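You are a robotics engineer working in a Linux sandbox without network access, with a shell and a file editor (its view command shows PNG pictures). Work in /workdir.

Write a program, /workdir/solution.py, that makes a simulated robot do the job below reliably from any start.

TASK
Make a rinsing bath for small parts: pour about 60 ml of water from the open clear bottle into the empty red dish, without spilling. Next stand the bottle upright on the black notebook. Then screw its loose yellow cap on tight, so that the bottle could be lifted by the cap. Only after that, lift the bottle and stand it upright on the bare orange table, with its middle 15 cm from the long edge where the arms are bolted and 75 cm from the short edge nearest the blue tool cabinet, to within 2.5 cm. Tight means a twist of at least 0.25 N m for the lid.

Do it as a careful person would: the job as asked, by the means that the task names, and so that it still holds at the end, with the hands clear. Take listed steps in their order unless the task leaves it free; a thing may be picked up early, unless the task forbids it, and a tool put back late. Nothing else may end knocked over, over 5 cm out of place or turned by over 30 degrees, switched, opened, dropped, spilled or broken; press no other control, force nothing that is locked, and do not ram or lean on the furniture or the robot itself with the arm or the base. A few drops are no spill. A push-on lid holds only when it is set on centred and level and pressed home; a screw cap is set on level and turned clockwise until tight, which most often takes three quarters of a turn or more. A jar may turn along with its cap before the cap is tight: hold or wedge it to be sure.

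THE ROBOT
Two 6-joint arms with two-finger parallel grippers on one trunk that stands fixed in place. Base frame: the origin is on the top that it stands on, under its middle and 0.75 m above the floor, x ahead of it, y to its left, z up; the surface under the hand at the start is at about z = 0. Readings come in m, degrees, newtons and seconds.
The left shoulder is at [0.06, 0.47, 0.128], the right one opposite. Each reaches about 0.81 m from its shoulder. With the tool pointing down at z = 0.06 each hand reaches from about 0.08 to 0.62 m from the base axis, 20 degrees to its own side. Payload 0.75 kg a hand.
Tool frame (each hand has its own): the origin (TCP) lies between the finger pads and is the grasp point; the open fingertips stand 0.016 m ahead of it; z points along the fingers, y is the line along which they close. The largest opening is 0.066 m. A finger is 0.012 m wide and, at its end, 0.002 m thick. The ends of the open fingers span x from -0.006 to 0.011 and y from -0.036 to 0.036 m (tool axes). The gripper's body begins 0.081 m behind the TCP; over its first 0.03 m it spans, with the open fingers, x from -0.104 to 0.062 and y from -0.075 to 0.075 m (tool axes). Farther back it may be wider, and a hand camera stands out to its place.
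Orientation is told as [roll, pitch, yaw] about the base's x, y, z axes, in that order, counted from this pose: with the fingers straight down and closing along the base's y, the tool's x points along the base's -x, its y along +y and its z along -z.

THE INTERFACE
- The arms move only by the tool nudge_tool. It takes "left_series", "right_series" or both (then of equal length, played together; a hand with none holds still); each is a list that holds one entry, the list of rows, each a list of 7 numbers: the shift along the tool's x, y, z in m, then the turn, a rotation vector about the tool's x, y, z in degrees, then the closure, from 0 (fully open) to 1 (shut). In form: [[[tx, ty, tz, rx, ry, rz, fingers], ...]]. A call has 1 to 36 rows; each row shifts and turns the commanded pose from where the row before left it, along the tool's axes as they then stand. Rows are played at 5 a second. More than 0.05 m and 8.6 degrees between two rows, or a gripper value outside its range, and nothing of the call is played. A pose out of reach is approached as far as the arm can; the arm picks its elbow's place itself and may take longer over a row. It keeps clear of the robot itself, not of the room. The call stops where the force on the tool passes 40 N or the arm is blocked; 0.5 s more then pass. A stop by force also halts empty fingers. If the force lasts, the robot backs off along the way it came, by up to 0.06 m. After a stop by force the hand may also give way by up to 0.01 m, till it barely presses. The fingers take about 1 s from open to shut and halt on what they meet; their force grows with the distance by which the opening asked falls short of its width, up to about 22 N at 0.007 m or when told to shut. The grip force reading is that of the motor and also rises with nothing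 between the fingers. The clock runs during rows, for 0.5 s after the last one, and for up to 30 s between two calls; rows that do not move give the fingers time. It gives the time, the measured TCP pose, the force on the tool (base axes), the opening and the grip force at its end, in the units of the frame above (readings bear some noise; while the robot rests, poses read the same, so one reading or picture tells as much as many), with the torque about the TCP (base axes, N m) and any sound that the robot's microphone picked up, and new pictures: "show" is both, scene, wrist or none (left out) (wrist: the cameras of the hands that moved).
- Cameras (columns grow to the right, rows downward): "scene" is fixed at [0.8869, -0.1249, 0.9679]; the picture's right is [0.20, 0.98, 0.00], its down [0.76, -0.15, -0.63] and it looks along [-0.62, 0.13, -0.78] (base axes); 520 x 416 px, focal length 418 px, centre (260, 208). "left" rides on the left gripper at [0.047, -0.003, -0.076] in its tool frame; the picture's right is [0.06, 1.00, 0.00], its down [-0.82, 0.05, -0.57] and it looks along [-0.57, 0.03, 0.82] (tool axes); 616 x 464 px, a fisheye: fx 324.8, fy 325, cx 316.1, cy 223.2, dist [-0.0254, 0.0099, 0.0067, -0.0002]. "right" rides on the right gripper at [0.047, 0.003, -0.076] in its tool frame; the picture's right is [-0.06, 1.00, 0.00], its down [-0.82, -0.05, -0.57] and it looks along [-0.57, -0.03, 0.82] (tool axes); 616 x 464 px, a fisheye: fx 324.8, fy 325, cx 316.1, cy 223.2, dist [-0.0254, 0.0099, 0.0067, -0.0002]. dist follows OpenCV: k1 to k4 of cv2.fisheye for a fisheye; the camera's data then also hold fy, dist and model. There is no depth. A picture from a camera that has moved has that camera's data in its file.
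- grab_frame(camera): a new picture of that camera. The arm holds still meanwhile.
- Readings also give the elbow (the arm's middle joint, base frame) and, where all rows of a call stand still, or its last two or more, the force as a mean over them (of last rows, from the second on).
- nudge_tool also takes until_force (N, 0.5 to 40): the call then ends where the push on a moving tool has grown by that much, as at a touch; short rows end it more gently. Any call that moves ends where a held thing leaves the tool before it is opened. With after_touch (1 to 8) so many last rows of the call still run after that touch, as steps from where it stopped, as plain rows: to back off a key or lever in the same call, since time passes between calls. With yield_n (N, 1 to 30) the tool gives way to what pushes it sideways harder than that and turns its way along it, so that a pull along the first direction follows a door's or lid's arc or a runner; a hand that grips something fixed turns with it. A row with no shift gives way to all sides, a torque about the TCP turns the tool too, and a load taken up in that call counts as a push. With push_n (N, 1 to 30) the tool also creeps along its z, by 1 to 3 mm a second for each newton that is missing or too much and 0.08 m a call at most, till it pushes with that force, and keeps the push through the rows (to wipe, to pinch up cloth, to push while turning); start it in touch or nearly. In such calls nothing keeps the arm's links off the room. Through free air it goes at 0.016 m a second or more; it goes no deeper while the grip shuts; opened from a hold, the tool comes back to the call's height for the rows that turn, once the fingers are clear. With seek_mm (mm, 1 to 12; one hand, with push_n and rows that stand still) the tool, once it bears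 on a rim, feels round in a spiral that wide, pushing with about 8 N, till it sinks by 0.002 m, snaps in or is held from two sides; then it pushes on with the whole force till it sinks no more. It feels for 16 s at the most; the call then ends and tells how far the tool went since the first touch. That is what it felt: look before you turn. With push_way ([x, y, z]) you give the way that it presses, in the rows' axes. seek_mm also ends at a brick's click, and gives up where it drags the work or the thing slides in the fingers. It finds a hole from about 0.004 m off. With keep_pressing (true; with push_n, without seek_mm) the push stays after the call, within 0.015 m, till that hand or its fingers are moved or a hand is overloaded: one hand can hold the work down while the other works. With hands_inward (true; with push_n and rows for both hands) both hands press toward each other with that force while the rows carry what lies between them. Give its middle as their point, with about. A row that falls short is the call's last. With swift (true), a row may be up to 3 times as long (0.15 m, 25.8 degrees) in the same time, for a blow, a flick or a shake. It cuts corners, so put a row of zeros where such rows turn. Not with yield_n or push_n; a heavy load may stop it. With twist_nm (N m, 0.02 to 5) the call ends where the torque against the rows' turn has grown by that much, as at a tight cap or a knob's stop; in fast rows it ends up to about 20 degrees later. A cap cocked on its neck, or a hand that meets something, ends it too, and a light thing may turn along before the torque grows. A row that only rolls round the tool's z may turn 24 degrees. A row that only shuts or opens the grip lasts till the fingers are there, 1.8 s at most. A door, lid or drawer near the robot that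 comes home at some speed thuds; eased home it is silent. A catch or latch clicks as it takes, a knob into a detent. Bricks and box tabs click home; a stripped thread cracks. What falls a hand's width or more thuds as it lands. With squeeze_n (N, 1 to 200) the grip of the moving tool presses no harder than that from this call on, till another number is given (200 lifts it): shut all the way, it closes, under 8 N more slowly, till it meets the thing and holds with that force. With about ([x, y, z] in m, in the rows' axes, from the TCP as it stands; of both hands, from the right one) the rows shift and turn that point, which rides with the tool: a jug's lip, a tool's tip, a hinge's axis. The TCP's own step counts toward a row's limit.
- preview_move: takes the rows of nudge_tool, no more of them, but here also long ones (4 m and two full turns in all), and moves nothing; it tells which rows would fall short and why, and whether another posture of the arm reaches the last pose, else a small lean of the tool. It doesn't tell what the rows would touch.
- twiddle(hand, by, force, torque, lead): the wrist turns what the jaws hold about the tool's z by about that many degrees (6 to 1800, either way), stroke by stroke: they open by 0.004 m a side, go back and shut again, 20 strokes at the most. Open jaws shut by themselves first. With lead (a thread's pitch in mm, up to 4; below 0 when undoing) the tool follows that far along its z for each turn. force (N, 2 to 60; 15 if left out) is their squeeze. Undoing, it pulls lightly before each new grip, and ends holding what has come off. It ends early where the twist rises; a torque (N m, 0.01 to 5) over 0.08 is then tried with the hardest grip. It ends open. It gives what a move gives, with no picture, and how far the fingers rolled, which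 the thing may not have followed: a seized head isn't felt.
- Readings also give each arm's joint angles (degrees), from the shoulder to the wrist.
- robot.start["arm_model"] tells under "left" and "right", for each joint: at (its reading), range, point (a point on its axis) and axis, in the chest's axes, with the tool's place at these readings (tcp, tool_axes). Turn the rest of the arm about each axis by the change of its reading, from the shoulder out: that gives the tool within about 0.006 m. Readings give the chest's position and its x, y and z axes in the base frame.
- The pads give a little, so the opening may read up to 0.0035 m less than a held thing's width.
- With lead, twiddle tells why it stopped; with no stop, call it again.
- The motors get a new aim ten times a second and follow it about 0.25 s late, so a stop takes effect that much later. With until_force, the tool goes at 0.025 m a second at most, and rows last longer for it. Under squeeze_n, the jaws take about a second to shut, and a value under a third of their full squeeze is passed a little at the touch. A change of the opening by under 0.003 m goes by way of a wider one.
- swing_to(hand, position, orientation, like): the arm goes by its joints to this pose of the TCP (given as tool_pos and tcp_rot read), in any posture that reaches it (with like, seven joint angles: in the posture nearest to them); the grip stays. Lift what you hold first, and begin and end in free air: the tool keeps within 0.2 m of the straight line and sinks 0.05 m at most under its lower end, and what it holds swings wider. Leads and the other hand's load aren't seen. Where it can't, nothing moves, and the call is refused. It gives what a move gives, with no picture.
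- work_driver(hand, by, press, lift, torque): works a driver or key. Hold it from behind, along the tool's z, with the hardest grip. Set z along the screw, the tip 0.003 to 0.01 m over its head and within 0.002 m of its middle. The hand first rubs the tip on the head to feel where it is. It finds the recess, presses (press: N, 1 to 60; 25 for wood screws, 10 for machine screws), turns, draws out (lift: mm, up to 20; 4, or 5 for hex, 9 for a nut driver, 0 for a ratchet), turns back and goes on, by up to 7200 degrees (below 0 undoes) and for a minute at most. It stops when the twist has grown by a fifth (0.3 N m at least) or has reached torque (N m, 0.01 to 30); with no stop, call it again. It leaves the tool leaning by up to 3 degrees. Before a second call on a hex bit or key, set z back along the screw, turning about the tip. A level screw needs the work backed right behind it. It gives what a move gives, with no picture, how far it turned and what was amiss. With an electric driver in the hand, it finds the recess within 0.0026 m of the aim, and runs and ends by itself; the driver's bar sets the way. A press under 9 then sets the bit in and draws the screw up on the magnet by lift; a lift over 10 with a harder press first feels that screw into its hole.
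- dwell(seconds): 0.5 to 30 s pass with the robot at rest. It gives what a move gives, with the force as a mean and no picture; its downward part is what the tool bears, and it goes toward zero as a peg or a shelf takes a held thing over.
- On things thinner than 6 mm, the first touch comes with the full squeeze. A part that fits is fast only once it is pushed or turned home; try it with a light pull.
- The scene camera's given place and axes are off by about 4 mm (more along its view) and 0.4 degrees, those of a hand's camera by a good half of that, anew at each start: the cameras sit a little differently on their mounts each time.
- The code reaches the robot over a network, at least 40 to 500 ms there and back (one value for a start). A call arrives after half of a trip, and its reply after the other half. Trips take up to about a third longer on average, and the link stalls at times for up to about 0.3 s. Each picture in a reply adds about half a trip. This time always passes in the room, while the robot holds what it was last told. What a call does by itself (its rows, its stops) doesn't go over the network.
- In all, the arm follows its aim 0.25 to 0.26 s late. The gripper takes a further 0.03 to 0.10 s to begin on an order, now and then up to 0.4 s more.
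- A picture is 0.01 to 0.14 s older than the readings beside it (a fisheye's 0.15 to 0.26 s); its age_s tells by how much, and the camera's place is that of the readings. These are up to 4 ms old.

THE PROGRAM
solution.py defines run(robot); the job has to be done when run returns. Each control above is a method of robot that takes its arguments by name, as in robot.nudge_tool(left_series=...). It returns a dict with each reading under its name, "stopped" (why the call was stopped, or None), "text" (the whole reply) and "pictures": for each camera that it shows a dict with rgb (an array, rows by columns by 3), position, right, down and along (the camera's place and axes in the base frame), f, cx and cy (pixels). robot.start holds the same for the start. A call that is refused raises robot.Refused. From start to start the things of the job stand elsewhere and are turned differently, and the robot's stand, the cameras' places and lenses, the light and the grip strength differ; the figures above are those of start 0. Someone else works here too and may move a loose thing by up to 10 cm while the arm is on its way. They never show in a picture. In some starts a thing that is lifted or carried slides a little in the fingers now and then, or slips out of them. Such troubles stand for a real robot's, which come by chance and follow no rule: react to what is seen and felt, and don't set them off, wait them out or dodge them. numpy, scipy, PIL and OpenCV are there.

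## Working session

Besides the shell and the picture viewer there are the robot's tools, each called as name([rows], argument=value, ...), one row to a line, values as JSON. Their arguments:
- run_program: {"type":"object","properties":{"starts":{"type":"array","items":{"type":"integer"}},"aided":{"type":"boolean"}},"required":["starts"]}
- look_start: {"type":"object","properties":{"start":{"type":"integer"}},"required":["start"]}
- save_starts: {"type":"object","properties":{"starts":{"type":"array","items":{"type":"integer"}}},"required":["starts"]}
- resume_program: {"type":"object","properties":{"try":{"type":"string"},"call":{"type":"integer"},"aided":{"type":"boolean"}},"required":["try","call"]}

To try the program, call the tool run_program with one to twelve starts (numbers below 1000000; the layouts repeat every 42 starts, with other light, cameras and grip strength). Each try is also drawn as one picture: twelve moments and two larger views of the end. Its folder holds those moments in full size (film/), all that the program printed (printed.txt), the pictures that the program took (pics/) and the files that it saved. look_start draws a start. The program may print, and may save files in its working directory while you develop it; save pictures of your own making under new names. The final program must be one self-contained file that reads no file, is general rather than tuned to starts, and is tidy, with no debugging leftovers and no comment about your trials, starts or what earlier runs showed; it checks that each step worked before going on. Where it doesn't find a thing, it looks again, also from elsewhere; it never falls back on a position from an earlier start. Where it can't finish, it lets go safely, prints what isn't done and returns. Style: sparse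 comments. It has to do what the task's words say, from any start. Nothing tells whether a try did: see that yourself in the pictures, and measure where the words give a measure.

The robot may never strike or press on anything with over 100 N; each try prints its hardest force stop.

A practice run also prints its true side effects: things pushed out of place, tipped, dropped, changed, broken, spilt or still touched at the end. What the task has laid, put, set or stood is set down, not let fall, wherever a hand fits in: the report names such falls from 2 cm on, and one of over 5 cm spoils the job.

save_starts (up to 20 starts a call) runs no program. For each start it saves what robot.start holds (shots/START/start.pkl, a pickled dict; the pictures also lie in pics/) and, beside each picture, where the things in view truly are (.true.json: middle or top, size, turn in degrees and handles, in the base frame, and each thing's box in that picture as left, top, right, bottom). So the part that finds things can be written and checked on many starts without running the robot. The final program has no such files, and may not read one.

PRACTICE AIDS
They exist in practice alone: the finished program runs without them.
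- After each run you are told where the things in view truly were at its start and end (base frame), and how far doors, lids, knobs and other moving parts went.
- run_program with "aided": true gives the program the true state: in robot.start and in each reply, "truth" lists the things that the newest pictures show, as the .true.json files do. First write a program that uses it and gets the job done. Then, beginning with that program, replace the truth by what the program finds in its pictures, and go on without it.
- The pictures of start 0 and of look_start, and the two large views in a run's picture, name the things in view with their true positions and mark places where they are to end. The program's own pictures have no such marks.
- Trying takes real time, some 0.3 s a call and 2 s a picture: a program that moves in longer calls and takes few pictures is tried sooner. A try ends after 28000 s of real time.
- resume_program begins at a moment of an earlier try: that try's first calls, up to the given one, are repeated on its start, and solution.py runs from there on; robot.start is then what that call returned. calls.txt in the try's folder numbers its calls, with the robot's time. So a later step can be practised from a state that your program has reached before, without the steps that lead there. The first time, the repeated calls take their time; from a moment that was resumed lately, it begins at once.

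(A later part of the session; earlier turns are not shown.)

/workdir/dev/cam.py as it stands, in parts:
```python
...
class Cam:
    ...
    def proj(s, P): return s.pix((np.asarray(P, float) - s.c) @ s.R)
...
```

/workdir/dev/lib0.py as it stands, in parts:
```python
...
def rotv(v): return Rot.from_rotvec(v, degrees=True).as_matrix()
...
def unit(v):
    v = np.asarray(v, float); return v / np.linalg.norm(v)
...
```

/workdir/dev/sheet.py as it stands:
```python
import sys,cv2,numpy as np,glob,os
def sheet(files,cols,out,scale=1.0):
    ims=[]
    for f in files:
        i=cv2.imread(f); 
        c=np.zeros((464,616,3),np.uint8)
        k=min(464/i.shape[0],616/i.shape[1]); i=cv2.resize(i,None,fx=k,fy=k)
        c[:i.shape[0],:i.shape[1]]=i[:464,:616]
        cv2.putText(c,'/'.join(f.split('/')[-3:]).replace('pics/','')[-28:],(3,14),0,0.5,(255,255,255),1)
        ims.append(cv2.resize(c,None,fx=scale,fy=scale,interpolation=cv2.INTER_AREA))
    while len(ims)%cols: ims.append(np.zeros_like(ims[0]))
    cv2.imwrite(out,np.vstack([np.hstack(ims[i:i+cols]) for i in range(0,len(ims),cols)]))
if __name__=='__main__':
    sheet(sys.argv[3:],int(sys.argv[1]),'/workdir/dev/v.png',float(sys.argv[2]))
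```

run_program(starts=[0,42,84])

```text
start 0: the program ran to its end; ended at 78 s after 52 calls; force stops 0; side effects: none; picture: runs/006_start0/film.png
truly, at the start (base frame, m): water bottle middle [0.052, -0.217, 0.107], turned 144.0 degrees; red parts dish middle [0.252, -0.325, 0.023], turned -112.0 degrees; notebook middle [0.454, -0.299, 0.013], turned 166.0 degrees; table front strip top [0.04, 0.15, 0.0], turned -90.0 degrees; front port wheel middle [0.455, 0.376, 0.144], turned to -0.0 degrees (shut 0.0, open 360.0); mouse cord middle [0.387, 0.45, 0.006]; mouse scroll wheel middle [0.365, 0.244, 0.025], turned to 0.0 degrees (shut 0.0, open 360.0); rear port wheel middle [0.404, -0.09, 0.178], turned to -0.0 degrees (shut 0.0, open 360.0); lid middle [0.08, -0.3, 0.007], turned -90.0 degrees; pendant reverse key middle [0.306, 0.741, 0.033], slid to -0.0 (shut 0.0, open 0.002); pliers middle [0.29, -0.678, 0.008], turned -10.0 degrees; computer mouse middle [0.357, 0.213, 0.019], turned -106.0 degrees; small cutting mat middle [0.49, -0.276, 0.005], turned -89.0 degrees; pendant power knob middle [0.258, 0.764, 0.037], turned to 0.0 degrees (shut 0.0, open 90.0); pendant spin key middle [0.302, 0.77, 0.033], slid to -0.0 (shut 0.0, open 0.002); deck screw middle [0.609, 0.173, 0.347], turned -90.0 degrees
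truly, at the end (base frame, m): water bottle middle [0.052, -0.217, 0.107], turned 144.0 degrees; red parts dish middle [0.252, -0.325, 0.023], turned -112.0 degrees; notebook middle [0.454, -0.299, 0.013], turned 166.0 degrees; table front strip top [0.04, 0.15, 0.0], turned -90.0 degrees; front port wheel middle [0.455, 0.376, 0.144], turned to -0.0 degrees (shut 0.0, open 360.0); mouse cord middle [0.387, 0.45, 0.006]; rear port wheel middle [0.404, -0.09, 0.178], turned to -0.0 degrees (shut 0.0, open 360.0); lid middle [0.08, -0.3, 0.007], turned -90.0 degrees; mouse scroll wheel middle [0.365, 0.244, 0.025], turned to 0.0 degrees (shut 0.0, open 360.0); pendant reverse key middle [0.306, 0.741, 0.033], slid to -0.0 (shut 0.0, open 0.002); small cutting mat middle [0.49, -0.276, 0.005], turned -89.0 degrees; computer mouse middle [0.357, 0.213, 0.019], turned -106.0 degrees; pendant power knob middle [0.258, 0.764, 0.037], turned to 0.0 degrees (shut 0.0, open 90.0); pendant spin key middle [0.302, 0.77, 0.033], slid to -0.0 (shut 0.0, open 0.002); pliers middle [0.29, -0.678, 0.008], turned -10.0 degrees; deck screw middle [0.609, 0.173, 0.347], turned -90.0 degrees
truly, parts that move: front port wheel turns from 0 (shut) to 360 (open) degrees: -0 at the start, -0 to -0 on the way, -0 at the end; mouse scroll wheel turns from 0 (shut) to 360 (open) degrees: 0 at the start, 0 to 0 on the way, 0 at the end; rear port wheel turns from 0 (shut) to 360 (open) degrees: -0 at the start, -0 to -0 on the way, -0 at the end; pendant reverse key slides from 0 (shut) to 2 (open) mm: -0 at the start, -0 to -0 on the way, -0 at the end; pendant power knob turns from 0 (shut) to 90 (open) degrees: 0 at the start, 0 to 0 on the way, 0 at the end; pendant spin key slides from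 0 (shut) to 2 (open) mm: -0 at the start, -0 to -0 on the way, -0 at the end; pendant forward key slides from 0 (shut) to 2 (open) mm: -0 at the start, -0 to -0 on the way, -0 at the end
79  0.1446] cmd-p mm [-1.6  0.5  5.4] dR [ 0.5 -1.1 -0.4] q [ 19.9  -7.7 114.9  -0.1  73.9 -90.5] F [11.9  3.5  1.7] T [-0.19, 0.34, 0.03] w 0.0659 0.1 None
 t 42.2 p [ 0.298  -0.3835  0.1469] cmd-p mm [-3.1 -1.   3.1] dR [ 0.3 -0.5 -0.5] q [ 20.  -17.3 123.8  -0.1  74.  -40.5] F [10.4  4.6 -1.3] T [0.09, -0.39, 0.02] w 0.0659 0.1 None
 t 45.3 p [ 0.2512 -0.4009  0.1779] cmd-p mm [-3.3 -0.7  2.1] dR [ 0.2 -0.2 -0.5] q [ 20.  -28.8 126.8  -0.1  82.3  -0.5] F [8.8 5.  1.9] T [0.05, -0.42, 0.03] w 0.0659 0.1 None
 t 47.7 p [ 0.2574 -0.4342  0.1788] cmd-p mm [-0.4 -1.1  1.2] dR [ 0.3 -0.7 -0.2] q [ 10.6 -43.8 137.3  -0.3  67.2   0.4] F [7.9 3.9 5.6] T [-0.17, 0.34, -0.01] w 0.0659 0.1 None
 t 50.4 p [ 0.2777 -0.4315  0.1784] cmd-p mm [-1.  -0.3  1.6] dR [ 0.  -0.4  0. ] q [ -1.6 -44.9 140.7  15.2  58.3 -31.7] F [8.2 0.  5.1] T [-0.11, 0.41, 0.12] w 0.0659 0.0 None
 t 53.1 p [ 0.2764 -0.4316  0.1962] cmd-p mm [ 0.3 -0.2  3.8] dR [ 0.1 -0.4 -0.1] q [ 18.1 -46.4 138.  -10.1  60.5  20.8] F [-1.4 -2.3 -7.8] T [0.2, -0.25, 0.08] w 0.0659 0.0 None
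 t 55.5 p [ 0.304  -0.4268  0.2482] cmd-p mm [2.2 0.2 1.8] dR [0.  0.4 0.1] q [ 10.1 -27.8 113.3  -0.1  84.1   0.2] F [-7.7  0.1 -8. ] T [-0.05, -0.31, -0.01] w 0.0659 0.1 None
 t 58.4 p [ 0.2949 -0.5523  0.3004] cmd-p mm [ 0.  -3.2 -0.4] dR [-0.2  0.4 -0.5] q [-19.6 -13.2  91.    0.3 112.   -0.1] F [-8.8  3.9 -8.9] T [-0.01, -0.34, 0.07] w 0.0659 0.1 None
 t 61.6 p [ 0.1865 -0.6842  0.2988] cmd-p mm [-1.5 -2.3  1.2] dR [-0.6  0.4 -0.8] q [-59.8 -12.9  91.1   0.5 112.2  -0.5] F [-4.4  8.4 -9.3] T [-0.2, -0.16, -0.01] w 0.0659 0.0 None
 t 64.7 p [ 0.0866 -0.768   0.296 ] cmd-p mm [-0.5 -0.9  4. ] dR [-0.5  0.6 -0.4] q [-85.3  -3.4  81.5   0.6 112.3  -0.6] F [ 0.2 11.4 -9.5] T [-0.35, 0.07, -0.04] w 0.0659 0.1 None
 t 67.5 p [ 0.0632 -0.8854  0.1955] cmd-p mm [-3.2 -4.6  4.5] dR [-1.2  0.6 -0.4] q [-89.8  19.1  71.    0.5 101.2  -0.3] F [ 0.  15.3 -4.1] T [0.39, -0.1, 0.03] w 0.0659 0.0 None
 t 71.0 p [ 0.2096 -0.7359  0.2885] cmd-p mm [ 0.4  6.1 11.5] dR [-1.9 -0.7 -0.1] q [-60.8  -1.5  81.    0.2 112.5  -0.9] F [-0.3 -0.8 -7.1] T [-0.38, -0.13, 0.02] w 0.0659 0.0 None
 t 74.2 p [ 0.2976 -0.5581  0.2951] cmd-p mm [-2.7  2.6  4.9] dR [-0.6 -1.   0.3] q [-20.5 -11.7  90.7   0.2 112.2  -0.1] F [ 5.5 -2.4  1.1] T [-0.01, 0.03, 0.03] w 0.0659 0.1 None
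 t 77.2 p [ 0.2693 -0.3968  0.3157] cmd-p mm [-2.6  2.   4.3] dR [ 0.2 -0.5  0.2] q [ 19.4 -17.   91.6  -0.1 116.   -0.5] F [-2.7 -1.5 -9.3] T [0.19, -0.34, 0.11] w 0.0659 0.1 None

start 42: the program ran to its end; ended at 56 s after 52 calls; force stops 0; side effects: none; picture: runs/006_start42/film.png
truly, at the start (base frame, m): water bottle middle [0.052, -0.217, 0.107], turned 144.0 degrees; red parts dish middle [0.252, -0.325, 0.023], turned -112.0 degrees; notebook middle [0.454, -0.299, 0.013], turned 166.0 degrees; table front strip top [0.04, 0.15, 0.0], turned -90.0 degrees; front port wheel middle [0.455, 0.376, 0.144], turned to -0.0 degrees (shut 0.0, open 360.0); rear port wheel middle [0.404, -0.09, 0.178], turned to -0.0 degrees (shut 0.0, open 360.0); mouse cord middle [0.387, 0.45, 0.006]; lid middle [0.08, -0.3, 0.007], turned -90.0 degrees; small cutting mat middle [0.49, -0.276, 0.005], turned -89.0 degrees; mouse scroll wheel middle [0.365, 0.244, 0.025], turned to 0.0 degrees (shut 0.0, open 360.0); pendant reverse key middle [0.306, 0.741, 0.033], slid to -0.0 (shut 0.0, open 0.002); computer mouse middle [0.357, 0.213, 0.019], turned -106.0 degrees; pendant power knob middle [0.258, 0.764, 0.037], turned to 0.0 degrees (shut 0.0, open 90.0); pendant spin key middle [0.302, 0.77, 0.033], slid to -0.0 (shut 0.0, open 0.002); deck screw middle [0.609, 0.173, 0.347], turned -90.0 degrees; radio pendant middle [0.327, 0.774, 0.015], turned -82.0 degrees
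truly, at the end (base frame, m): water bottle middle [0.052, -0.217, 0.107], turned 144.0 degrees; red parts dish middle [0.252, -0.325, 0.023], turned -112.0 degrees; notebook middle [0.454, -0.299, 0.013], turned 166.0 degrees; table front strip top [0.04, 0.15, 0.0], turned -90.0 degrees; front port wheel middle [0.455, 0.376, 0.144], turned to -0.0 degrees (shut 0.0, open 360.0); mouse cord middle [0.387, 0.45, 0.006]; rear port wheel middle [0.404, -0.09, 0.178], turned to -0.0 degrees (shut 0.0, open 360.0); lid middle [0.08, -0.3, 0.007], turned -90.0 degrees; mouse scroll wheel middle [0.365, 0.244, 0.025], turned to 0.0 degrees (shut 0.0, open 360.0); pendant reverse key middle [0.306, 0.741, 0.033], slid to -0.0 (shut 0.0, open 0.002); small cutting mat middle [0.49, -0.276, 0.005], turned -89.0 degrees; computer mouse middle [0.357, 0.213, 0.019], turned -106.0 degrees; pendant power knob middle [0.258, 0.764, 0.037], turned to 0.0 degrees (shut 0.0, open 90.0); pendant spin key middle [0.302, 0.77, 0.033], slid to -0.0 (shut 0.0, open 0.002); pliers middle [0.29, -0.678, 0.008], turned -10.0 degrees; deck screw middle [0.609, 0.173, 0.347], turned -90.0 degrees
truly, parts that move: front port wheel turns from 0 (shut) to 360 (open) degrees: -0 at the start, -0 to -0 on the way, -0 at the end; rear port wheel turns from 0 (shut) to 360 (open) degrees: -0 at the start, -0 to -0 on the way, -0 at the end; mouse scroll wheel turns from 0 (shut) to 360 (open) degrees: 0 at the start, 0 to 0 on the way, 0 at the end; pendant reverse key slides from 0 (shut) to 2 (open) mm: -0 at the start, -0 to -0 on the way, -0 at the end; pendant power knob turns from 0 (shut) to 90 (open) degrees: 0 at the start, 0 to 0 on the way, 0 at the end; pendant spin key slides from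 0 (shut) to 2 (open) mm: -0 at the start, -0 to -0 on the way, -0 at the end; pendant forward key slides from 0 (shut) to 2 (open) mm: -0 at the start, -0 to -0 on the way, -0 at the end
.5 p [ 0.3447 -0.3673  0.1452] cmd-p mm [-2.8 -0.1  4.8] dR [ 0.3 -1.3 -0.2] q [ 19.7  -7.4 114.5   0.2  74.2 -90.6] F [13.1  3.1  2.6] T [-0.2, 0.36, 0.05] w 0.066 0.1 None
 t 31.1 p [ 0.2975 -0.3839  0.1466] cmd-p mm [-2.6 -0.6  3.4] dR [-0.1 -0.6 -0.7] q [ 19.7 -17.4 124.    0.3  74.  -41.1] F [11.   4.6  0.4] T [-0.01, -0.16, 0.03] w 0.066 0.2 None
 t 33.3 p [ 0.251  -0.4003  0.1783] cmd-p mm [-3.1 -1.3  1.7] dR [-0.1 -0.  -0.5] q [ 20.  -29.  126.9   0.1  82.2  -0.6] F [10.1  3.   1.8] T [0.2, -0.31, 0.0] w 0.066 0.1 None
 t 35.0 p [ 0.2582 -0.4343  0.1792] cmd-p mm [-1.2 -1.   0.8] dR [-0.2 -0.7 -0.3] q [  9.7 -43.6 137.2   0.6  67.1  -0.7] F [7.8 3.2 4.9] T [-0.15, 0.35, 0.01] w 0.066 0.1 None
 t 36.6 p [ 0.2775 -0.4314  0.1786] cmd-p mm [-0.8 -0.4  1.4] dR [-0.1 -0.4 -0.4] q [ -2.  -44.9 140.7  15.7  58.5 -32.6] F [7.5 0.5 6.2] T [-0.07, 0.43, 0.12] w 0.066 0.0 None
 t 38.4 p [ 0.2764 -0.4321  0.1955] cmd-p mm [0.3 0.3 4.5] dR [-0.5 -0.3  0. ] q [ 17.2 -46.6 138.2  -9.2  60.1  19.8] F [ 1.  -2.2 -7.5] T [0.14, -0.34, 0.05] w 0.066 0.1 None
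 t 40.0 p [ 0.3041 -0.4269  0.2481] cmd-p mm [2.1 0.3 1.9] dR [-0.2  0.6  0.1] q [  9.9 -28.  113.5   0.1  83.9  -0.1] F [-6.6 -0.1 -7.2] T [-0.06, -0.26, -0.05] w 0.066 0.2 None
 t 42.0 p [ 0.2939 -0.5531  0.2976] cmd-p mm [ 1.  -2.4  2.4] dR [-0.9  0.4 -0.6] q [-20.2 -13.3  91.6   0.9 111.6  -0.7] F [-8.4  3.9 -9.3] T [-0.05, -0.35, 0.03] w 0.066 0.0 None
 t 44.2 p [ 0.1852 -0.6849  0.2956] cmd-p mm [-0.2 -1.6  4.4] dR [-1.1  0.3 -0.6] q [-60.2 -12.8  91.6   0.6 111.9  -0.7] F [-4.9  8.4 -8. ] T [0.1, 0.07, 0.04] w 0.066 0.1 None
 t 46.0 p [ 0.0882 -0.7679  0.2935] cmd-p mm [-2.1 -1.   6.5] dR [-0.9  0.5 -0.5] q [-84.9  -3.2  81.9   0.5 112.2  -0.4] F [-0.5 11.9 -9.9] T [-0.39, -0.1, 0.02] w 0.066 0.1 None
 t 48.1 p [ 0.0625 -0.8865  0.1905] cmd-p mm [-2.5 -3.5  9.5] dR [-1.6  0.7 -0.6] q [-90.   19.6  71.2   0.6 100.8  -0.6] F [ 1.  15.2 -4.7] T [0.42, 0.1, 0.03] w 0.066 0.0 None
 t 50.7 p [ 0.2109 -0.7357  0.2853] cmd-p mm [-0.9  5.9 14.7] dR [-2.3 -0.6  0.1] q [-60.7  -1.3  81.5   0.6 112.2  -0.6] F [-0.5 -1.2 -7.2] T [-0.41, -0.13, 0.01] w 0.066 0.0 None
 t 53.0 p [ 0.2981 -0.5572  0.2944] cmd-p mm [-3.2  1.7  5.6] dR [-1.  -1.   0.2] q [-20.5 -11.5  90.7   0.5 112.2  -0.2] F [ 8.8 -4.1  5.6] T [0.07, 0.42, 0.01] w 0.066 0.0 None
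 t 55.3 p [ 0.2684 -0.3966  0.3162] cmd-p mm [-1.7  1.8  3.8] dR [-0.1 -0.5  0.2] q [ 19.3 -17.2  91.6   0.2 116.   -0.6] F [-4.2 -1.5 -8.7] T [0.23, -0.37, 0.03] w 0.066 0.0 None

start 84: the program ran to its end; ended at 52 s after 52 calls; force stops 0; side effects: none; picture: runs/006_start84/film.png
truly, at the start (base frame, m): water bottle middle [0.052, -0.217, 0.107], turned 143.0 degrees; red parts dish middle [0.252, -0.325, 0.023], turned -112.0 degrees; notebook middle [0.454, -0.299, 0.013], turned 166.0 degrees; table front strip top [0.04, 0.15, 0.0], turned -90.0 degrees; front port wheel middle [0.455, 0.376, 0.144], turned to -0.0 degrees (shut 0.0, open 360.0); mouse cord middle [0.387, 0.45, 0.006]; rear port wheel middle [0.404, -0.09, 0.178], turned to -0.0 degrees (shut 0.0, open 360.0); mouse scroll wheel middle [0.365, 0.244, 0.025], turned to 0.0 degrees (shut 0.0, open 360.0); pendant reverse key middle [0.306, 0.741, 0.033], slid to -0.0 (shut 0.0, open 0.002); computer mouse middle [0.357, 0.213, 0.019], turned -106.0 degrees; lid middle [0.08, -0.3, 0.007], turned -90.0 degrees; pendant power knob middle [0.259, 0.764, 0.037], turned to 0.0 degrees (shut 0.0, open 90.0); pendant spin key middle [0.302, 0.77, 0.033], slid to -0.0 (shut 0.0, open 0.002); deck screw middle [0.61, 0.173, 0.347], turned -90.0 degrees; radio pendant middle [0.327, 0.774, 0.015], turned -82.0 degrees; pendant forward key middle [0.298, 0.8, 0.033], slid to -0.0 (shut 0.0, open 0.002)
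truly, at the end (base frame, m): water bottle middle [0.052, -0.217, 0.107], turned 143.0 degrees; red parts dish middle [0.252, -0.325, 0.023], turned -112.0 degrees; notebook middle [0.454, -0.299, 0.013], turned 166.0 degrees; table front strip top [0.04, 0.15, 0.0], turned -90.0 degrees; front port wheel middle [0.455, 0.376, 0.144], turned to -0.0 degrees (shut 0.0, open 360.0); mouse cord middle [0.387, 0.45, 0.006]; rear port wheel middle [0.404, -0.09, 0.178], turned to -0.0 degrees (shut 0.0, open 360.0); lid middle [0.08, -0.3, 0.007], turned -90.0 degrees; mouse scroll wheel middle [0.365, 0.244, 0.025], turned to 0.0 degrees (shut 0.0, open 360.0); pendant reverse key middle [0.306, 0.741, 0.033], slid to -0.0 (shut 0.0, open 0.002); small cutting mat middle [0.49, -0.276, 0.005], turned -89.0 degrees; computer mouse middle [0.357, 0.213, 0.019], turned -106.0 degrees; pendant power knob middle [0.259, 0.764, 0.037], turned to 0.0 degrees (shut 0.0, open 90.0); pendant spin key middle [0.302, 0.77, 0.033], slid to -0.0 (shut 0.0, open 0.002); pliers middle [0.289, -0.678, 0.008], turned -10.0 degrees; deck screw middle [0.61, 0.173, 0.347], turned -90.0 degrees
truly, parts that move: front port wheel turns from 0 (shut) to 360 (open) degrees: -0 at the start, -0 to -0 on the way, -0 at the end; rear port wheel turns from 0 (shut) to 360 (open) degrees: -0 at the start, -0 to -0 on the way, -0 at the end; mouse scroll wheel turns from 0 (shut) to 360 (open) degrees: 0 at the start, 0 to 0 on the way, 0 at the end; pendant reverse key slides from 0 (shut) to 2 (open) mm: -0 at the start, -0 to -0 on the way, -0 at the end; pendant power knob turns from 0 (shut) to 90 (open) degrees: 0 at the start, 0 to 0 on the way, 0 at the end; pendant spin key slides from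 0 (shut) to 2 (open) mm: -0 at the start, -0 to -0 on the way, -0 at the end; pendant forward key slides from 0 (shut) to 2 (open) mm: -0 at the start, -0 to -0 on the way, -0 at the end
79  0.1446] cmd-p mm [-2.3  0.5  5.4] dR [ 0.3 -0.9 -0.3] q [ 19.8  -7.7 114.9   0.   73.7 -90.6] F [12.9  3.6  2.1] T [-0.22, 0.34, 0.1] w 0.0659 0.0 None
 t 29.4 p [ 0.298  -0.383   0.1466] cmd-p mm [-3.1 -1.5  3.4] dR [ 0.2 -0.6 -0.3] q [ 20.1 -17.2 123.8   0.   74.  -40.3] F [12.   3.9 -0.2] T [0.12, -0.38, 0.01] w 0.0659 0.0 None
 t 31.5 p [ 0.2515 -0.4004  0.1777] cmd-p mm [-3.6 -1.2  2.3] dR [ 0.  -0.3 -0.6] q [ 20.  -28.7 126.8   0.1  82.3  -0.7] F [11.3  5.1  2.2] T [0.01, -0.42, 0.01] w 0.0659 0.0 None
 t 33.0 p [ 0.2573 -0.4339  0.1796] cmd-p mm [-0.3 -1.4  0.4] dR [ 0.2 -0.8 -0.4] q [ 10.3 -43.8 137.2  -0.1  67.4  -0.1] F [8.1 2.8 6.1] T [0.01, 0.37, -0.01] w 0.0659 0.0 None
 t 34.5 p [ 0.2772 -0.4315  0.1792] cmd-p mm [-0.5 -0.3  0.8] dR [ 0.  -0.7 -0. ] q [ -1.6 -45.  140.6  15.2  58.7 -31.6] F [7.  1.4 4.8] T [-0.07, 0.43, 0.11] w 0.0659 0.0 None
 t 36.2 p [ 0.2762 -0.4321  0.1952] cmd-p mm [0.5 0.3 4.8] dR [-0.3 -0.5 -0.1] q [ 17.3 -46.4 138.1  -9.3  60.3  19.7] F [ 0.3 -1.4 -7.3] T [0.16, -0.23, 0.07] w 0.0659 0.0 None
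 t 37.7 p [ 0.305  -0.4271  0.2479] cmd-p mm [1.2 0.5 2.1] dR [-0.2  0.6 -0.1] q [  9.8 -27.8 113.4   0.1  83.9  -0.4] F [-7.9  0.5 -7.7] T [-0.02, -0.3, -0.06] w 0.0659 0.0 None
 t 39.6 p [ 0.2942 -0.5535  0.2973] cmd-p mm [ 0.7 -2.   2.7] dR [-0.7  0.5 -0.7] q [-20.1 -13.3  91.7   0.7 111.5  -0.7] F [-8.4  3.6 -8.7] T [-0.03, -0.37, 0.03] w 0.0659 0.0 None
 t 41.7 p [ 0.185  -0.6847  0.2968] cmd-p mm [ 0.  -1.8  3.2] dR [-0.8  0.2 -0.4] q [-60.2 -12.9  91.5   0.5 112.   -0.5] F [-4.5  9.2 -9.5] T [-0.37, -0.12, 0.0] w 0.0659 0.1 None
 t 43.4 p [ 0.0878 -0.7672  0.2947] cmd-p mm [-1.7 -1.7  5.3] dR [-0.6  0.2 -0.5] q [-84.8  -3.5  81.9   0.3 112.2  -0.4] F [-0.9 12.1 -9.4] T [-0.39, -0.04, -0.01] w 0.0659 0.0 None
 t 45.3 p [ 0.0624 -0.8855  0.1935] cmd-p mm [-2.4 -4.5  6.5] dR [-1.6  0.6 -0.5] q [-89.9  19.3  71.1   0.5 101.2  -0.4] F [ 1.4 15.2 -5.2] T [0.42, -0.06, 0.0] w 0.0659 0.1 None
 t 47.9 p [ 0.2105 -0.7345  0.2859] cmd-p mm [-0.5  4.7 14.1] dR [-2.4 -0.7  0. ] q [-60.7  -1.5  81.6   0.5 112.3  -0.6] F [ 0.1 -0.7 -7.2] T [-0.39, -0.11, 0.02] w 0.0659 0.0 None
 t 50.0 p [ 0.2969 -0.5587  0.2944] cmd-p mm [-2.   3.2  5.6] dR [-0.8 -1.   0.1] q [-20.8 -11.7  90.9   0.3 112.1  -0.6] F [ 7.7 -3.1  5.3] T [0.08, 0.34, 0.03] w 0.0659 0.1 None
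 t 52.1 p [ 0.268  -0.3964  0.3162] cmd-p mm [-1.3  1.6  3.8] dR [-0.1 -0.5  0.4] q [ 19.3 -17.3  91.8   0.2 116.   -0.4] F [-3.4 -2.2 -8.9] T [0.06, -0.39, 0.04] w 0.0659 0.1 None
```

```bash
cd /workdir; python3 dev/sheet.py 6 0.55 $(ls runs/006_start42/pics/*right.png)
```

```text
(no output)
```

View /workdir/dev/v.png

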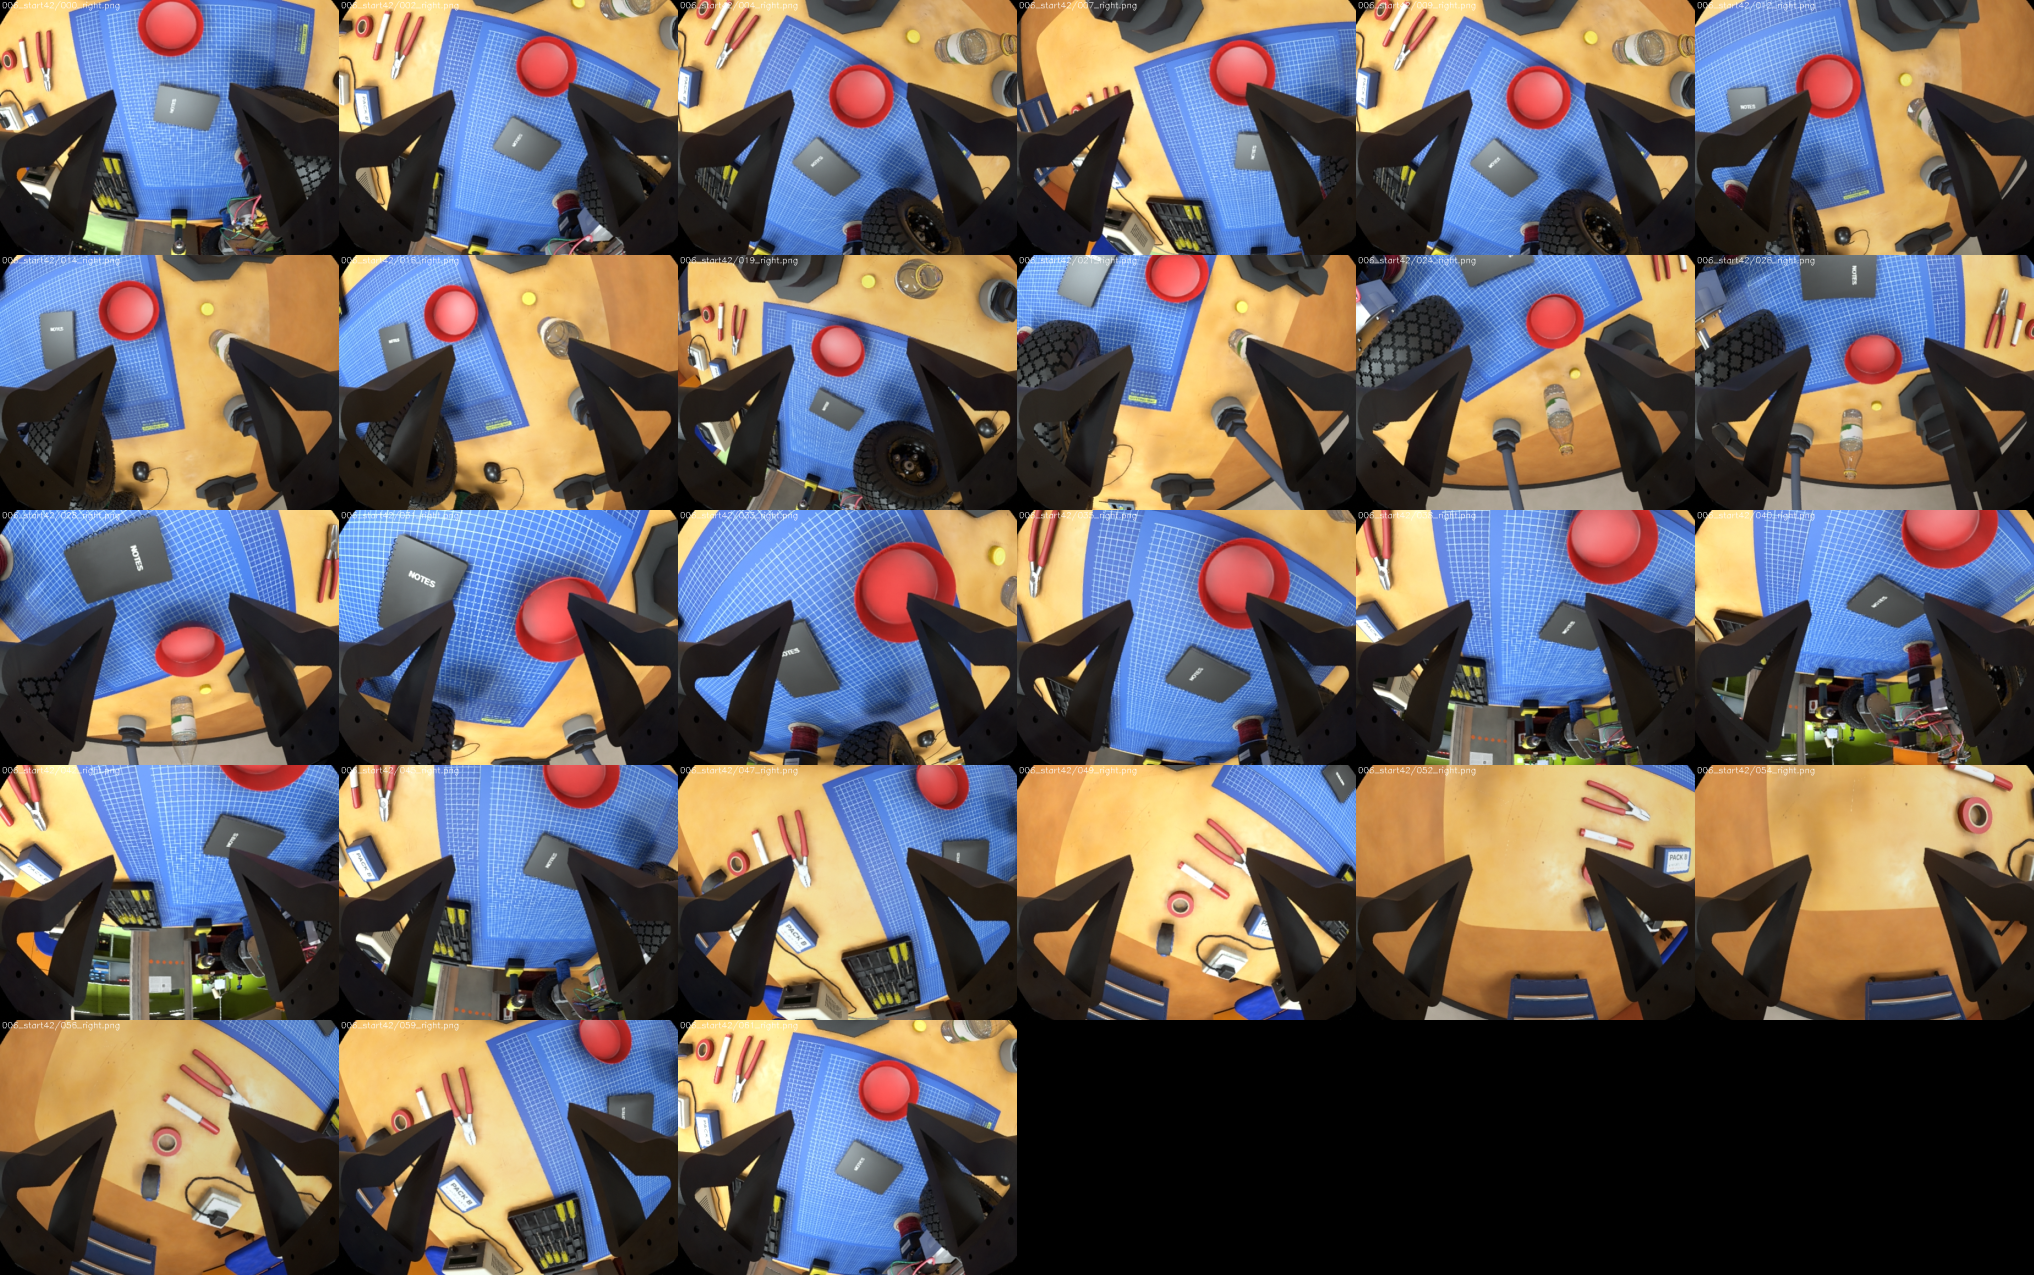

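```bash
cd /workdir; cat > dev/gt.py <<'E'
"""Ground-truth camera poses by edge fitting against the known layout (dev only)."""
import sys; sys.path.insert(0,'/workdir/dev')
from cam import *
from lib0 import *
from scipy.optimize import least_squares
from scipy import ndimage as ndi
def finger_mask(pics):
    m=np.max([p['rgb'].max(2) for p in pics],0)<95
    m=ndi.binary_opening(m,iterations=3)
    return ndi.binary_dilation(ndi.binary_fill_holes(m),iterations=4)
def line(a,b,step=0.008):
    a=np.array(a);b=np.array(b);n=int(np.linalg.norm(b-a)/step); t=np.linspace(0,1,n)[:,None]
    return a+t*(b-a),np.tile(unit(b-a),(n,1))
def circ(c,r,n=60):
    t=np.linspace(0,2*np.pi,n,endpoint=False); return np.array(c)+r*np.c_[np.cos(t),np.sin(t),0*t],np.c_[-np.sin(t),np.cos(t),0*t]
def chans(rgb):
    f=rgb.astype(np.float32)+8; s=f.sum(2)
    return dict(blue=(f[...,2]-f[...,0])/s, red=(f[...,0]-f[...,1])/s, yel=(f[...,1]-f[...,2])/s+(f[...,1]-f[...,0])/s*2, tab=np.log(f[...,1])*0.7)
def curves(W,T):
    # inside lies on the left of the tangent
    x0,y0,y1,ya=W[:4]; R=rotv([0,0,ya]); o=np.array([x0,-0.26,0.003])
    P=lambda x,y:o+R@np.array([x,y+0.26,0])
    C=[(*line(P(0,y1),P(0,y0)),'blue',1),(*line(P(0,y0),P(0.55,y0)),'blue',1),(*line(P(0.3,y1),P(0,y1)),'blue',1),
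       (*circ([*T['dish'],0.041],W[4]),'red',1),(*circ([*T['cap'],0.012],0.0157,24),'yel',1),
       (*line([-0.1,0.5,0],[-0.1,-0.94,0],0.015),'tab',1),(*line([-0.04,-1,0],[0.5,-1,0],0.012),'tab',1)]
    n=np.array([*T['nb'],0.019]); R=rotv([0,0,T['nby']]); K=[n+R@np.array([a*0.0525,b*0.074,0]) for a,b in[(1,1),(-1,1),(-1,-1),(1,-1)]]
    C+=[(*line(K[i],K[(i+1)%4],0.006),'blue',-0.35) for i in range(4)]
    return C
def search(cam,ch,mask,C,rad,thr=0.03):
    out=[]
    for k,(P,Tn,name,sg) in enumerate(C):
        uv=cam.proj(P); inn=cam.proj(P+1e-3*np.cross([0,0,1],Tn))-uv; t=cam.proj(P+1e-3*Tn)-uv
        n=np.c_[-t[:,1],t[:,0]]; n/=np.linalg.norm(n,axis=1,keepdims=True); n*=np.sign((n*inn).sum(1))[:,None]
        s=np.arange(-rad,rad+.1,0.5); S=uv[:,None]+s[None,:,None]*n[:,None]
        v=ndi.map_coordinates(ch[name],[S[...,1],S[...,0]],order=1,cval=np.nan); bad=ndi.map_coordinates(mask.astype(np.float32),[S[...,1],S[...,0]],order=1,cval=1)>0
        g=ndi.gaussian_filter1d(np.nan_to_num(v),2,axis=1,order=1)*2*np.sign(sg); g[ndi.maximum_filter1d(bad,9,axis=1)]=0
        j=np.clip(g.argmax(1),1,len(s)-2); i=np.arange(len(P)); a,b,c=g[i,j-1],g[i,j],g[i,j+1]
        ok=(b>thr*abs(sg))&(b>a)&(b>=c)&(a>0)&(c>0)&(((P-cam.c)@cam.R[:,2])>0.03)
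        off=s[j]+0.25*(a-c)/(a-2*b+c-1e-9)
        out.append((i[ok],(uv+off[:,None]*n)[ok],n[ok],min(1,abs(sg))))
    return out
def posed(pic,x):
    c=Cam(pic); c.R=rotv(x[:3])@c.R; c.c=c.c+x[3:]/1000; return c
def resid(c,C,M): return np.concatenate([((c.proj(C[k][0][i])-uv)*n).sum(1)*w for k,(i,uv,n,w) in enumerate(M)])
def fit(pic,mask,W,T,x=None,rads=(35,25,15,8,5,4)):
    ch=chans(pic['rgb']); C=curves(W,T); x=np.zeros(6) if x is None else x
    for rad in rads:
        M=search(posed(pic,x),ch,mask,C,rad)
        r=least_squares(lambda x:np.r_[resid(posed(pic,x),C,M),x[:3]/10,x[3:]/15],x,loss='cauchy',f_scale=max(0.5,rad/8)); x=r.x
    return x,M,r
if __name__=='__main__':
    T=dict(dish=(0.252,-0.325),cap=(0.08,-0.3),nb=(0.454,-0.299),nby=166)
    W=np.array([0.18,-0.56,0.04,1.5,0.063]); np.set_printoptions(precision=2,suppress=True,linewidth=200)
    Ls={s:pickle.load(open(f'/workdir/runs/006_start{s}/log.pkl','rb')) for s in (0,42,84)}
    X={}
    for it in range(3):
        A=[]
        for s,L in Ls.items():
            mask=finger_mask([l['pic'] for l in L])
            for i,l in enumerate(L):
                x,M,r=fit(l['pic'],mask,W,T,X.get((s,i)),(35,25,15,8,5,4) if it==0 else (10,5,4)); X[s,i]=x
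                cov=np.sqrt(np.diag(np.linalg.inv(r.jac.T@r.jac)))*0.5
                if it==2: print(s,i,x,'sd',cov[:3].max().round(2),cov[3:].max().round(1),len(r.fun),np.median(np.abs(r.fun)).round(2))
                if i in(1,2,3,4,5,6,7,8,9,10): A.append((s,i,l['pic'],M))
        def f(v):
            C=curves(v[:5],T); return np.concatenate([resid(posed(p,v[5+6*k:11+6*k]),C,[(i[i<len(C[j][0])],uv[i<len(C[j][0])],n[i<len(C[j][0])],w) for j,(i,uv,n,w) in enumerate(M)]) for k,(s,i,p,M) in enumerate(A)])
        if it<2:
            try:
                v=least_squares(f,np.r_[W,np.concatenate([X[a[0],a[1]] for a in A])],loss='cauchy',f_scale=0.7,x_scale='jac',max_nfev=12).x; W=v[:5]
            except Exception as e: print(e)
            print('W',W*[1000,1000,1000,1,1000])
    pickle.dump((W,X),open('/workdir/dev/gt.pkl','wb'))
E
sed -i 's/n=int(np.linalg.norm(b-a)\/step)/n=int(round(np.linalg.norm(b-a),1)\/step)+2/' dev/gt.py; time python3 dev/gt.py
```

```text
W [ 176.67 -560.     37.25    1.5    63.32]
operands could not be broadcast together with shapes (7412,) (7438,) 
W [ 176.67 -560.     37.25    1.5    63.32]
0 0 [  1.26   1.97   1.31   3.54 -13.34  -3.73] sd 0.19 1.3 263 0.2
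0 1 [  0.77   1.75   1.44   4.32 -13.96  -1.28] sd 0.14 0.9 254 0.3
0 2 [-1.98  2.07  1.58  5.8   3.42 -8.99] sd 0.1 0.8 256 0.18
0 3 [  0.73   1.84   1.46   4.42 -13.92  -1.5 ] sd 0.14 0.9 253 0.29
0 4 [-0.07  2.74  1.47  9.5  -9.03 -2.2 ] sd 0.1 0.7 248 0.26
0 5 [-1.42  1.35  1.47  4.94 -7.83  4.53] sd 0.11 0.7 272 0.34
0 6 [ -1.1    0.95   1.73   8.47 -14.07   2.23] sd 0.09 0.7 284 0.28
0 7 [-2.16  0.31  1.46  4.84 -6.21  0.06] sd 0.16 1.2 265 0.36
0 8 [-1.53  0.96  0.79  0.11 -6.47  6.93] sd 0.08 0.7 235 0.26
0 9 [  0.02   1.54   0.92  -0.22 -12.85  -1.79] sd 0.14 0.9 256 0.2
0 10 [ 0.25  2.35  1.26  1.6  -8.46 -6.76] sd 0.1 0.9 232 0.52
0 11 [-0.97  2.53  1.49 -1.1   2.92 -7.74] sd 0.08 0.6 255 0.48
0 12 [-0.58  1.07  1.54 -0.64 -2.17  0.5 ] sd 0.08 0.4 207 0.27
0 13 [-0.31  2.54  1.99  5.95 -2.36 -2.3 ] sd 0.07 0.2 152 0.28
0 14 [ 0.77  0.94  1.55  0.24 -7.3  -3.91] sd 0.14 0.6 198 0.32
0 15 [ 0.16  1.1   2.    3.06 -3.55 -7.07] sd 0.19 0.7 147 0.4
0 16 [ 0.02  1.36  2.63  5.12  1.08 -6.7 ] sd 0.19 0.5 172 0.32
0 17 [-0.7   1.52  1.42  5.56 -2.7  -7.71] sd 0.25 1.3 132 0.17
0 18 [  1.69  -0.05   1.61  -6.57 -11.84  -8.55] sd 0.21 0.9 134 0.43
0 19 [-0.18  1.88  1.64  4.62 14.2  -1.08] sd 0.18 1.2 177 0.13
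0 20 [ 1.51  1.63  1.6  13.7  11.79  7.99] sd 0.12 0.9 140 0.14
0 21 [ 1.8  -0.36  1.41  4.2  11.45  5.95] sd 0.41 3.3 78 0.05
0 22 [ 2.17 -0.49  1.23  1.6   2.2  -2.16] sd 0.94 6.9 36 0.05
0 23 [ 1.62  0.74  1.4   4.47 11.09  6.67] sd 0.15 1.8 115 0.06
0 24 [-0.13  1.87  1.6   4.8  14.15 -0.98] sd 0.17 1.1 179 0.13
0 25 [  1.28   1.75   1.3    1.48 -13.03  -3.4 ] sd 0.22 1.5 261 0.18
42 0 [  1.5    0.97   0.97  -0.09 -10.07  -5.54] sd 0.22 1.5 258 0.17
42 1 [  1.12   1.45   0.88   3.99 -15.87  -2.22] sd 0.15 1.0 251 0.31
42 2 [-1.77  2.06  1.93  5.9   3.44 -9.92] sd 0.1 0.7 261 0.17
42 3 [  0.93   1.6    0.97   3.36 -14.56  -2.57] sd 0.15 1.0 250 0.31
42 4 [-0.11  2.9   1.07  9.   -7.67 -3.31] sd 0.1 0.7 243 0.26
42 5 [-1.93  1.3   0.81  2.88 -4.56  5.12] sd 0.1 0.8 268 0.37
42 6 [ -0.91   1.21   1.39  12.13 -14.56   0.85] sd 0.09 0.7 279 0.3
42 7 [-2.01  0.2   1.87  4.36 -6.54 -0.53] sd 0.17 1.3 266 0.42
42 8 [-1.56  1.09  0.64 -0.73 -5.53  5.4 ] sd 0.08 0.7 232 0.27
42 9 [ -0.37   1.78   0.4   -3.22 -11.05  -3.26] sd 0.14 0.9 254 0.22
42 10 [ 0.05  2.53  1.08 -1.15 -7.58 -7.58] sd 0.09 0.8 229 0.46
42 11 [-1.07  2.75  1.61 -2.58  4.48 -7.39] sd 0.08 0.6 253 0.49
42 12 [-0.52  1.17  1.82 -0.45 -0.91  0.06] sd 0.08 0.3 206 0.24
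42 13 [-0.19  2.61  2.07  6.03 -0.95 -3.44] sd 0.07 0.2 147 0.26
42 14 [ 0.91  0.85  1.68  0.58 -6.93 -5.79] sd 0.13 0.6 197 0.34
42 15 [ 0.43  1.02  2.15  1.67 -4.09 -7.87] sd 0.15 0.6 144 0.5
42 16 [-0.15  1.88  2.29  5.64  2.19 -6.31] sd 0.14 0.4 164 0.21
42 17 [-0.39  1.47  1.69  5.7  -3.06 -8.52] sd 0.25 1.3 130 0.18
42 18 [  0.31   1.09   1.66   2.1   -2.63 -10.05] sd 0.22 1.0 136 0.26
42 19 [-0.17  1.43  1.91  4.51 16.5  -3.45] sd 0.24 1.6 171 0.16
42 20 [ 1.47  1.46  2.2  15.35 13.74  6.38] sd 0.13 1.0 135 0.2
42 21 [ 1.8  -0.48  1.74  6.31 11.73  4.93] sd 0.39 3.2 79 0.05
42 22 [ 2.1  -0.41  1.03  1.83  2.63 -2.59] sd 0.98 7.1 36 0.08
42 23 [1.54 0.59 0.93 2.69 9.81 4.35] sd 0.15 1.7 119 0.06
42 24 [-0.25  1.96  1.08  5.12 14.48 -2.49] sd 0.21 1.4 175 0.16
42 25 [  1.5    1.47   0.67  -0.1  -15.17  -5.71] sd 0.21 1.4 258 0.17
84 0 [ 1.15  1.41  0.94  1.28 -8.87 -0.21] sd 0.2 1.4 261 0.19
84 1 [  0.9    1.3    0.45   5.17 -14.82   0.14] sd 0.15 1.0 245 0.33
84 2 [-1.91  2.34  1.89  7.99  4.73 -7.79] sd 0.1 0.7 258 0.19
84 3 [  0.56   1.45   0.85   3.29 -12.14  -0.4 ] sd 0.14 0.9 248 0.3
84 4 [-0.42  2.44  0.57  8.41 -7.   -0.82] sd 0.09 0.6 246 0.26
84 5 [ -1.24   1.78   1.12   8.58 -11.33   1.6 ] sd 0.1 0.7 269 0.35
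84 6 [ -1.15   0.96   1.75  10.92 -12.75   3.32] sd 0.09 0.7 280 0.31
84 7 [-2.25  0.21  2.19  4.13 -4.65  0.78] sd 0.16 1.2 265 0.38
84 8 [-1.63  0.69  0.31 -2.08 -5.57  8.26] sd 0.08 0.7 235 0.28
84 9 [ -0.27   1.45   0.57  -3.31 -10.2   -1.39] sd 0.14 0.9 258 0.26
84 10 [ 0.36  2.35  1.01  0.26 -8.57 -6.28] sd 0.1 0.9 229 0.45
84 11 [-0.83  2.39  1.7  -1.96  4.01 -4.69] sd 0.08 0.6 256 0.45
84 12 [-0.63  0.97  2.08  0.14 -0.74  2.21] sd 0.08 0.4 207 0.24
84 13 [-0.37  2.46  2.65  6.58 -0.35 -1.67] sd 0.07 0.2 152 0.3
84 14 [ 0.62  0.9   2.01  1.05 -5.21 -3.44] sd 0.14 0.6 198 0.3
84 15 [ 0.34  1.51  2.23  1.92 -1.79 -5.79] sd 0.17 0.6 146 0.44
84 16 [-0.35  1.98  2.27  4.55  3.43 -4.66] sd 0.14 0.4 158 0.22
84 17 [-0.48  1.59  2.06  4.92 -1.88 -6.94] sd 0.3 1.6 129 0.18
84 18 [ 0.13  1.48  1.5   3.25 -0.93 -7.41] sd 0.22 0.9 133 0.26
84 19 [-0.41  1.74  2.29  6.86 18.66 -2.03] sd 0.23 1.5 172 0.15
84 20 [ 1.43  1.79  2.67 17.7  16.59  8.35] sd 0.12 1.0 136 0.19
84 21 [ 1.86 -0.14  2.13  9.6  13.87  7.12] sd 0.39 3.2 80 0.05
84 22 [ 2.13 -0.39  1.32  1.89  2.63 -2.61] sd 0.97 7.1 36 0.08
84 23 [1.58 0.86 0.72 3.39 8.36 4.86] sd 0.15 1.7 113 0.05
84 24 [-0.23  1.96  0.2   4.43 11.07 -0.13] sd 0.17 1.2 182 0.15
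84 25 [  1.17   1.71   0.48   1.47 -14.56  -3.88] sd 0.22 1.5 256 0.18
real	0m50.021s
user	0m50.772s
sys	0m0.414s
```

```bash
cd /workdir; sed -i 's/P(0.55,y0)/P(0.5,y0)/; s/for it in range(3)/for it in range(4)/; s/if it==2: print/if it==3 and s==0: print/; s/if it<2:/if it<3:/' dev/gt.py; time python3 dev/gt.py
```

```text
W [ 176.71 -565.52   38.42    0.87   63.88]
W [ 175.99 -567.46   37.18    0.78   64.13]
W [ 175.99 -567.53   37.14    0.78   64.14]
0 0 [-0.68  1.76  0.85  0.9  -2.25  6.32] sd 0.15 1.1 261 0.14
0 1 [-1.14  1.63  0.86  2.05 -2.32  6.13] sd 0.09 0.6 251 0.21
0 2 [-0.83  1.79  0.86  3.5  -4.66  5.76] sd 0.07 0.5 258 0.13
0 3 [-1.17  1.67  0.89  1.82 -2.37  5.95] sd 0.08 0.6 253 0.2
0 4 [-1.25  1.71  0.93  1.75 -3.12  6.28] sd 0.05 0.4 258 0.14
0 5 [-1.87  1.    0.91  1.3  -4.22  5.88] sd 0.07 0.5 267 0.16
0 6 [-2.11  0.26  0.92  2.02 -5.17  4.85] sd 0.06 0.5 281 0.16
0 7 [-1.92  0.18  0.88  2.37 -5.94  3.85] sd 0.15 1.1 266 0.23
0 8 [-1.74  1.15  0.89  1.7  -4.45  6.41] sd 0.07 0.5 234 0.13
0 9 [-1.32  1.63  0.93  2.05 -4.34  3.93] sd 0.07 0.6 260 0.13
0 10 [-1.18  1.85  1.05  1.67 -1.69  2.31] sd 0.07 0.7 234 0.23
0 11 [-0.99  2.    1.09  2.79 -2.07  1.34] sd 0.06 0.5 256 0.26
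0 12 [-0.93  1.63  1.15  1.95 -2.71  2.48] sd 0.08 0.4 208 0.26
0 13 [-0.95  1.76  1.12  1.96 -2.56  2.66] sd 0.08 0.2 172 0.24
0 14 [-0.9   1.43  0.99  0.37 -1.99  2.82] sd 0.11 0.5 194 0.21
0 15 [-1.19  1.07  1.53 -0.45 -1.03  0.63] sd 0.14 0.5 135 0.28
0 16 [-0.57  1.5   1.56  1.01  0.17 -0.07] sd 0.12 0.4 168 0.29
0 17 [-2.16  1.08  0.98  1.32  1.05 -1.03] sd 0.16 0.6 130 0.22
0 18 [-1.06  0.81  1.36 -3.1   0.12  2.53] sd 0.19 0.9 130 0.21
0 19 [ 1.24  2.07  0.94  3.25 -3.35  4.72] sd 0.16 1.0 178 0.1
0 20 [ 2.9   0.88  0.81  3.26 -5.05  4.57] sd 0.12 1.0 137 0.09
0 21 [2.66 0.26 0.96 7.54 0.02 1.92] sd 0.35 2.7 74 0.05
0 22 [ 2.17 -0.49  1.23  1.6   2.2  -2.16] sd 0.94 6.9 36 0.05
0 23 [ 3.2   1.12  0.84  5.81 -7.41  3.85] sd 0.2 2.1 109 0.06
0 24 [ 1.24  2.    0.9   3.06 -3.14  4.63] sd 0.16 1.1 177 0.1
0 25 [-0.66  1.72  0.86  0.16 -2.04  6.41] sd 0.14 1.0 262 0.14
real	1m24.418s
user	1m28.031s
sys	0m0.350s
```

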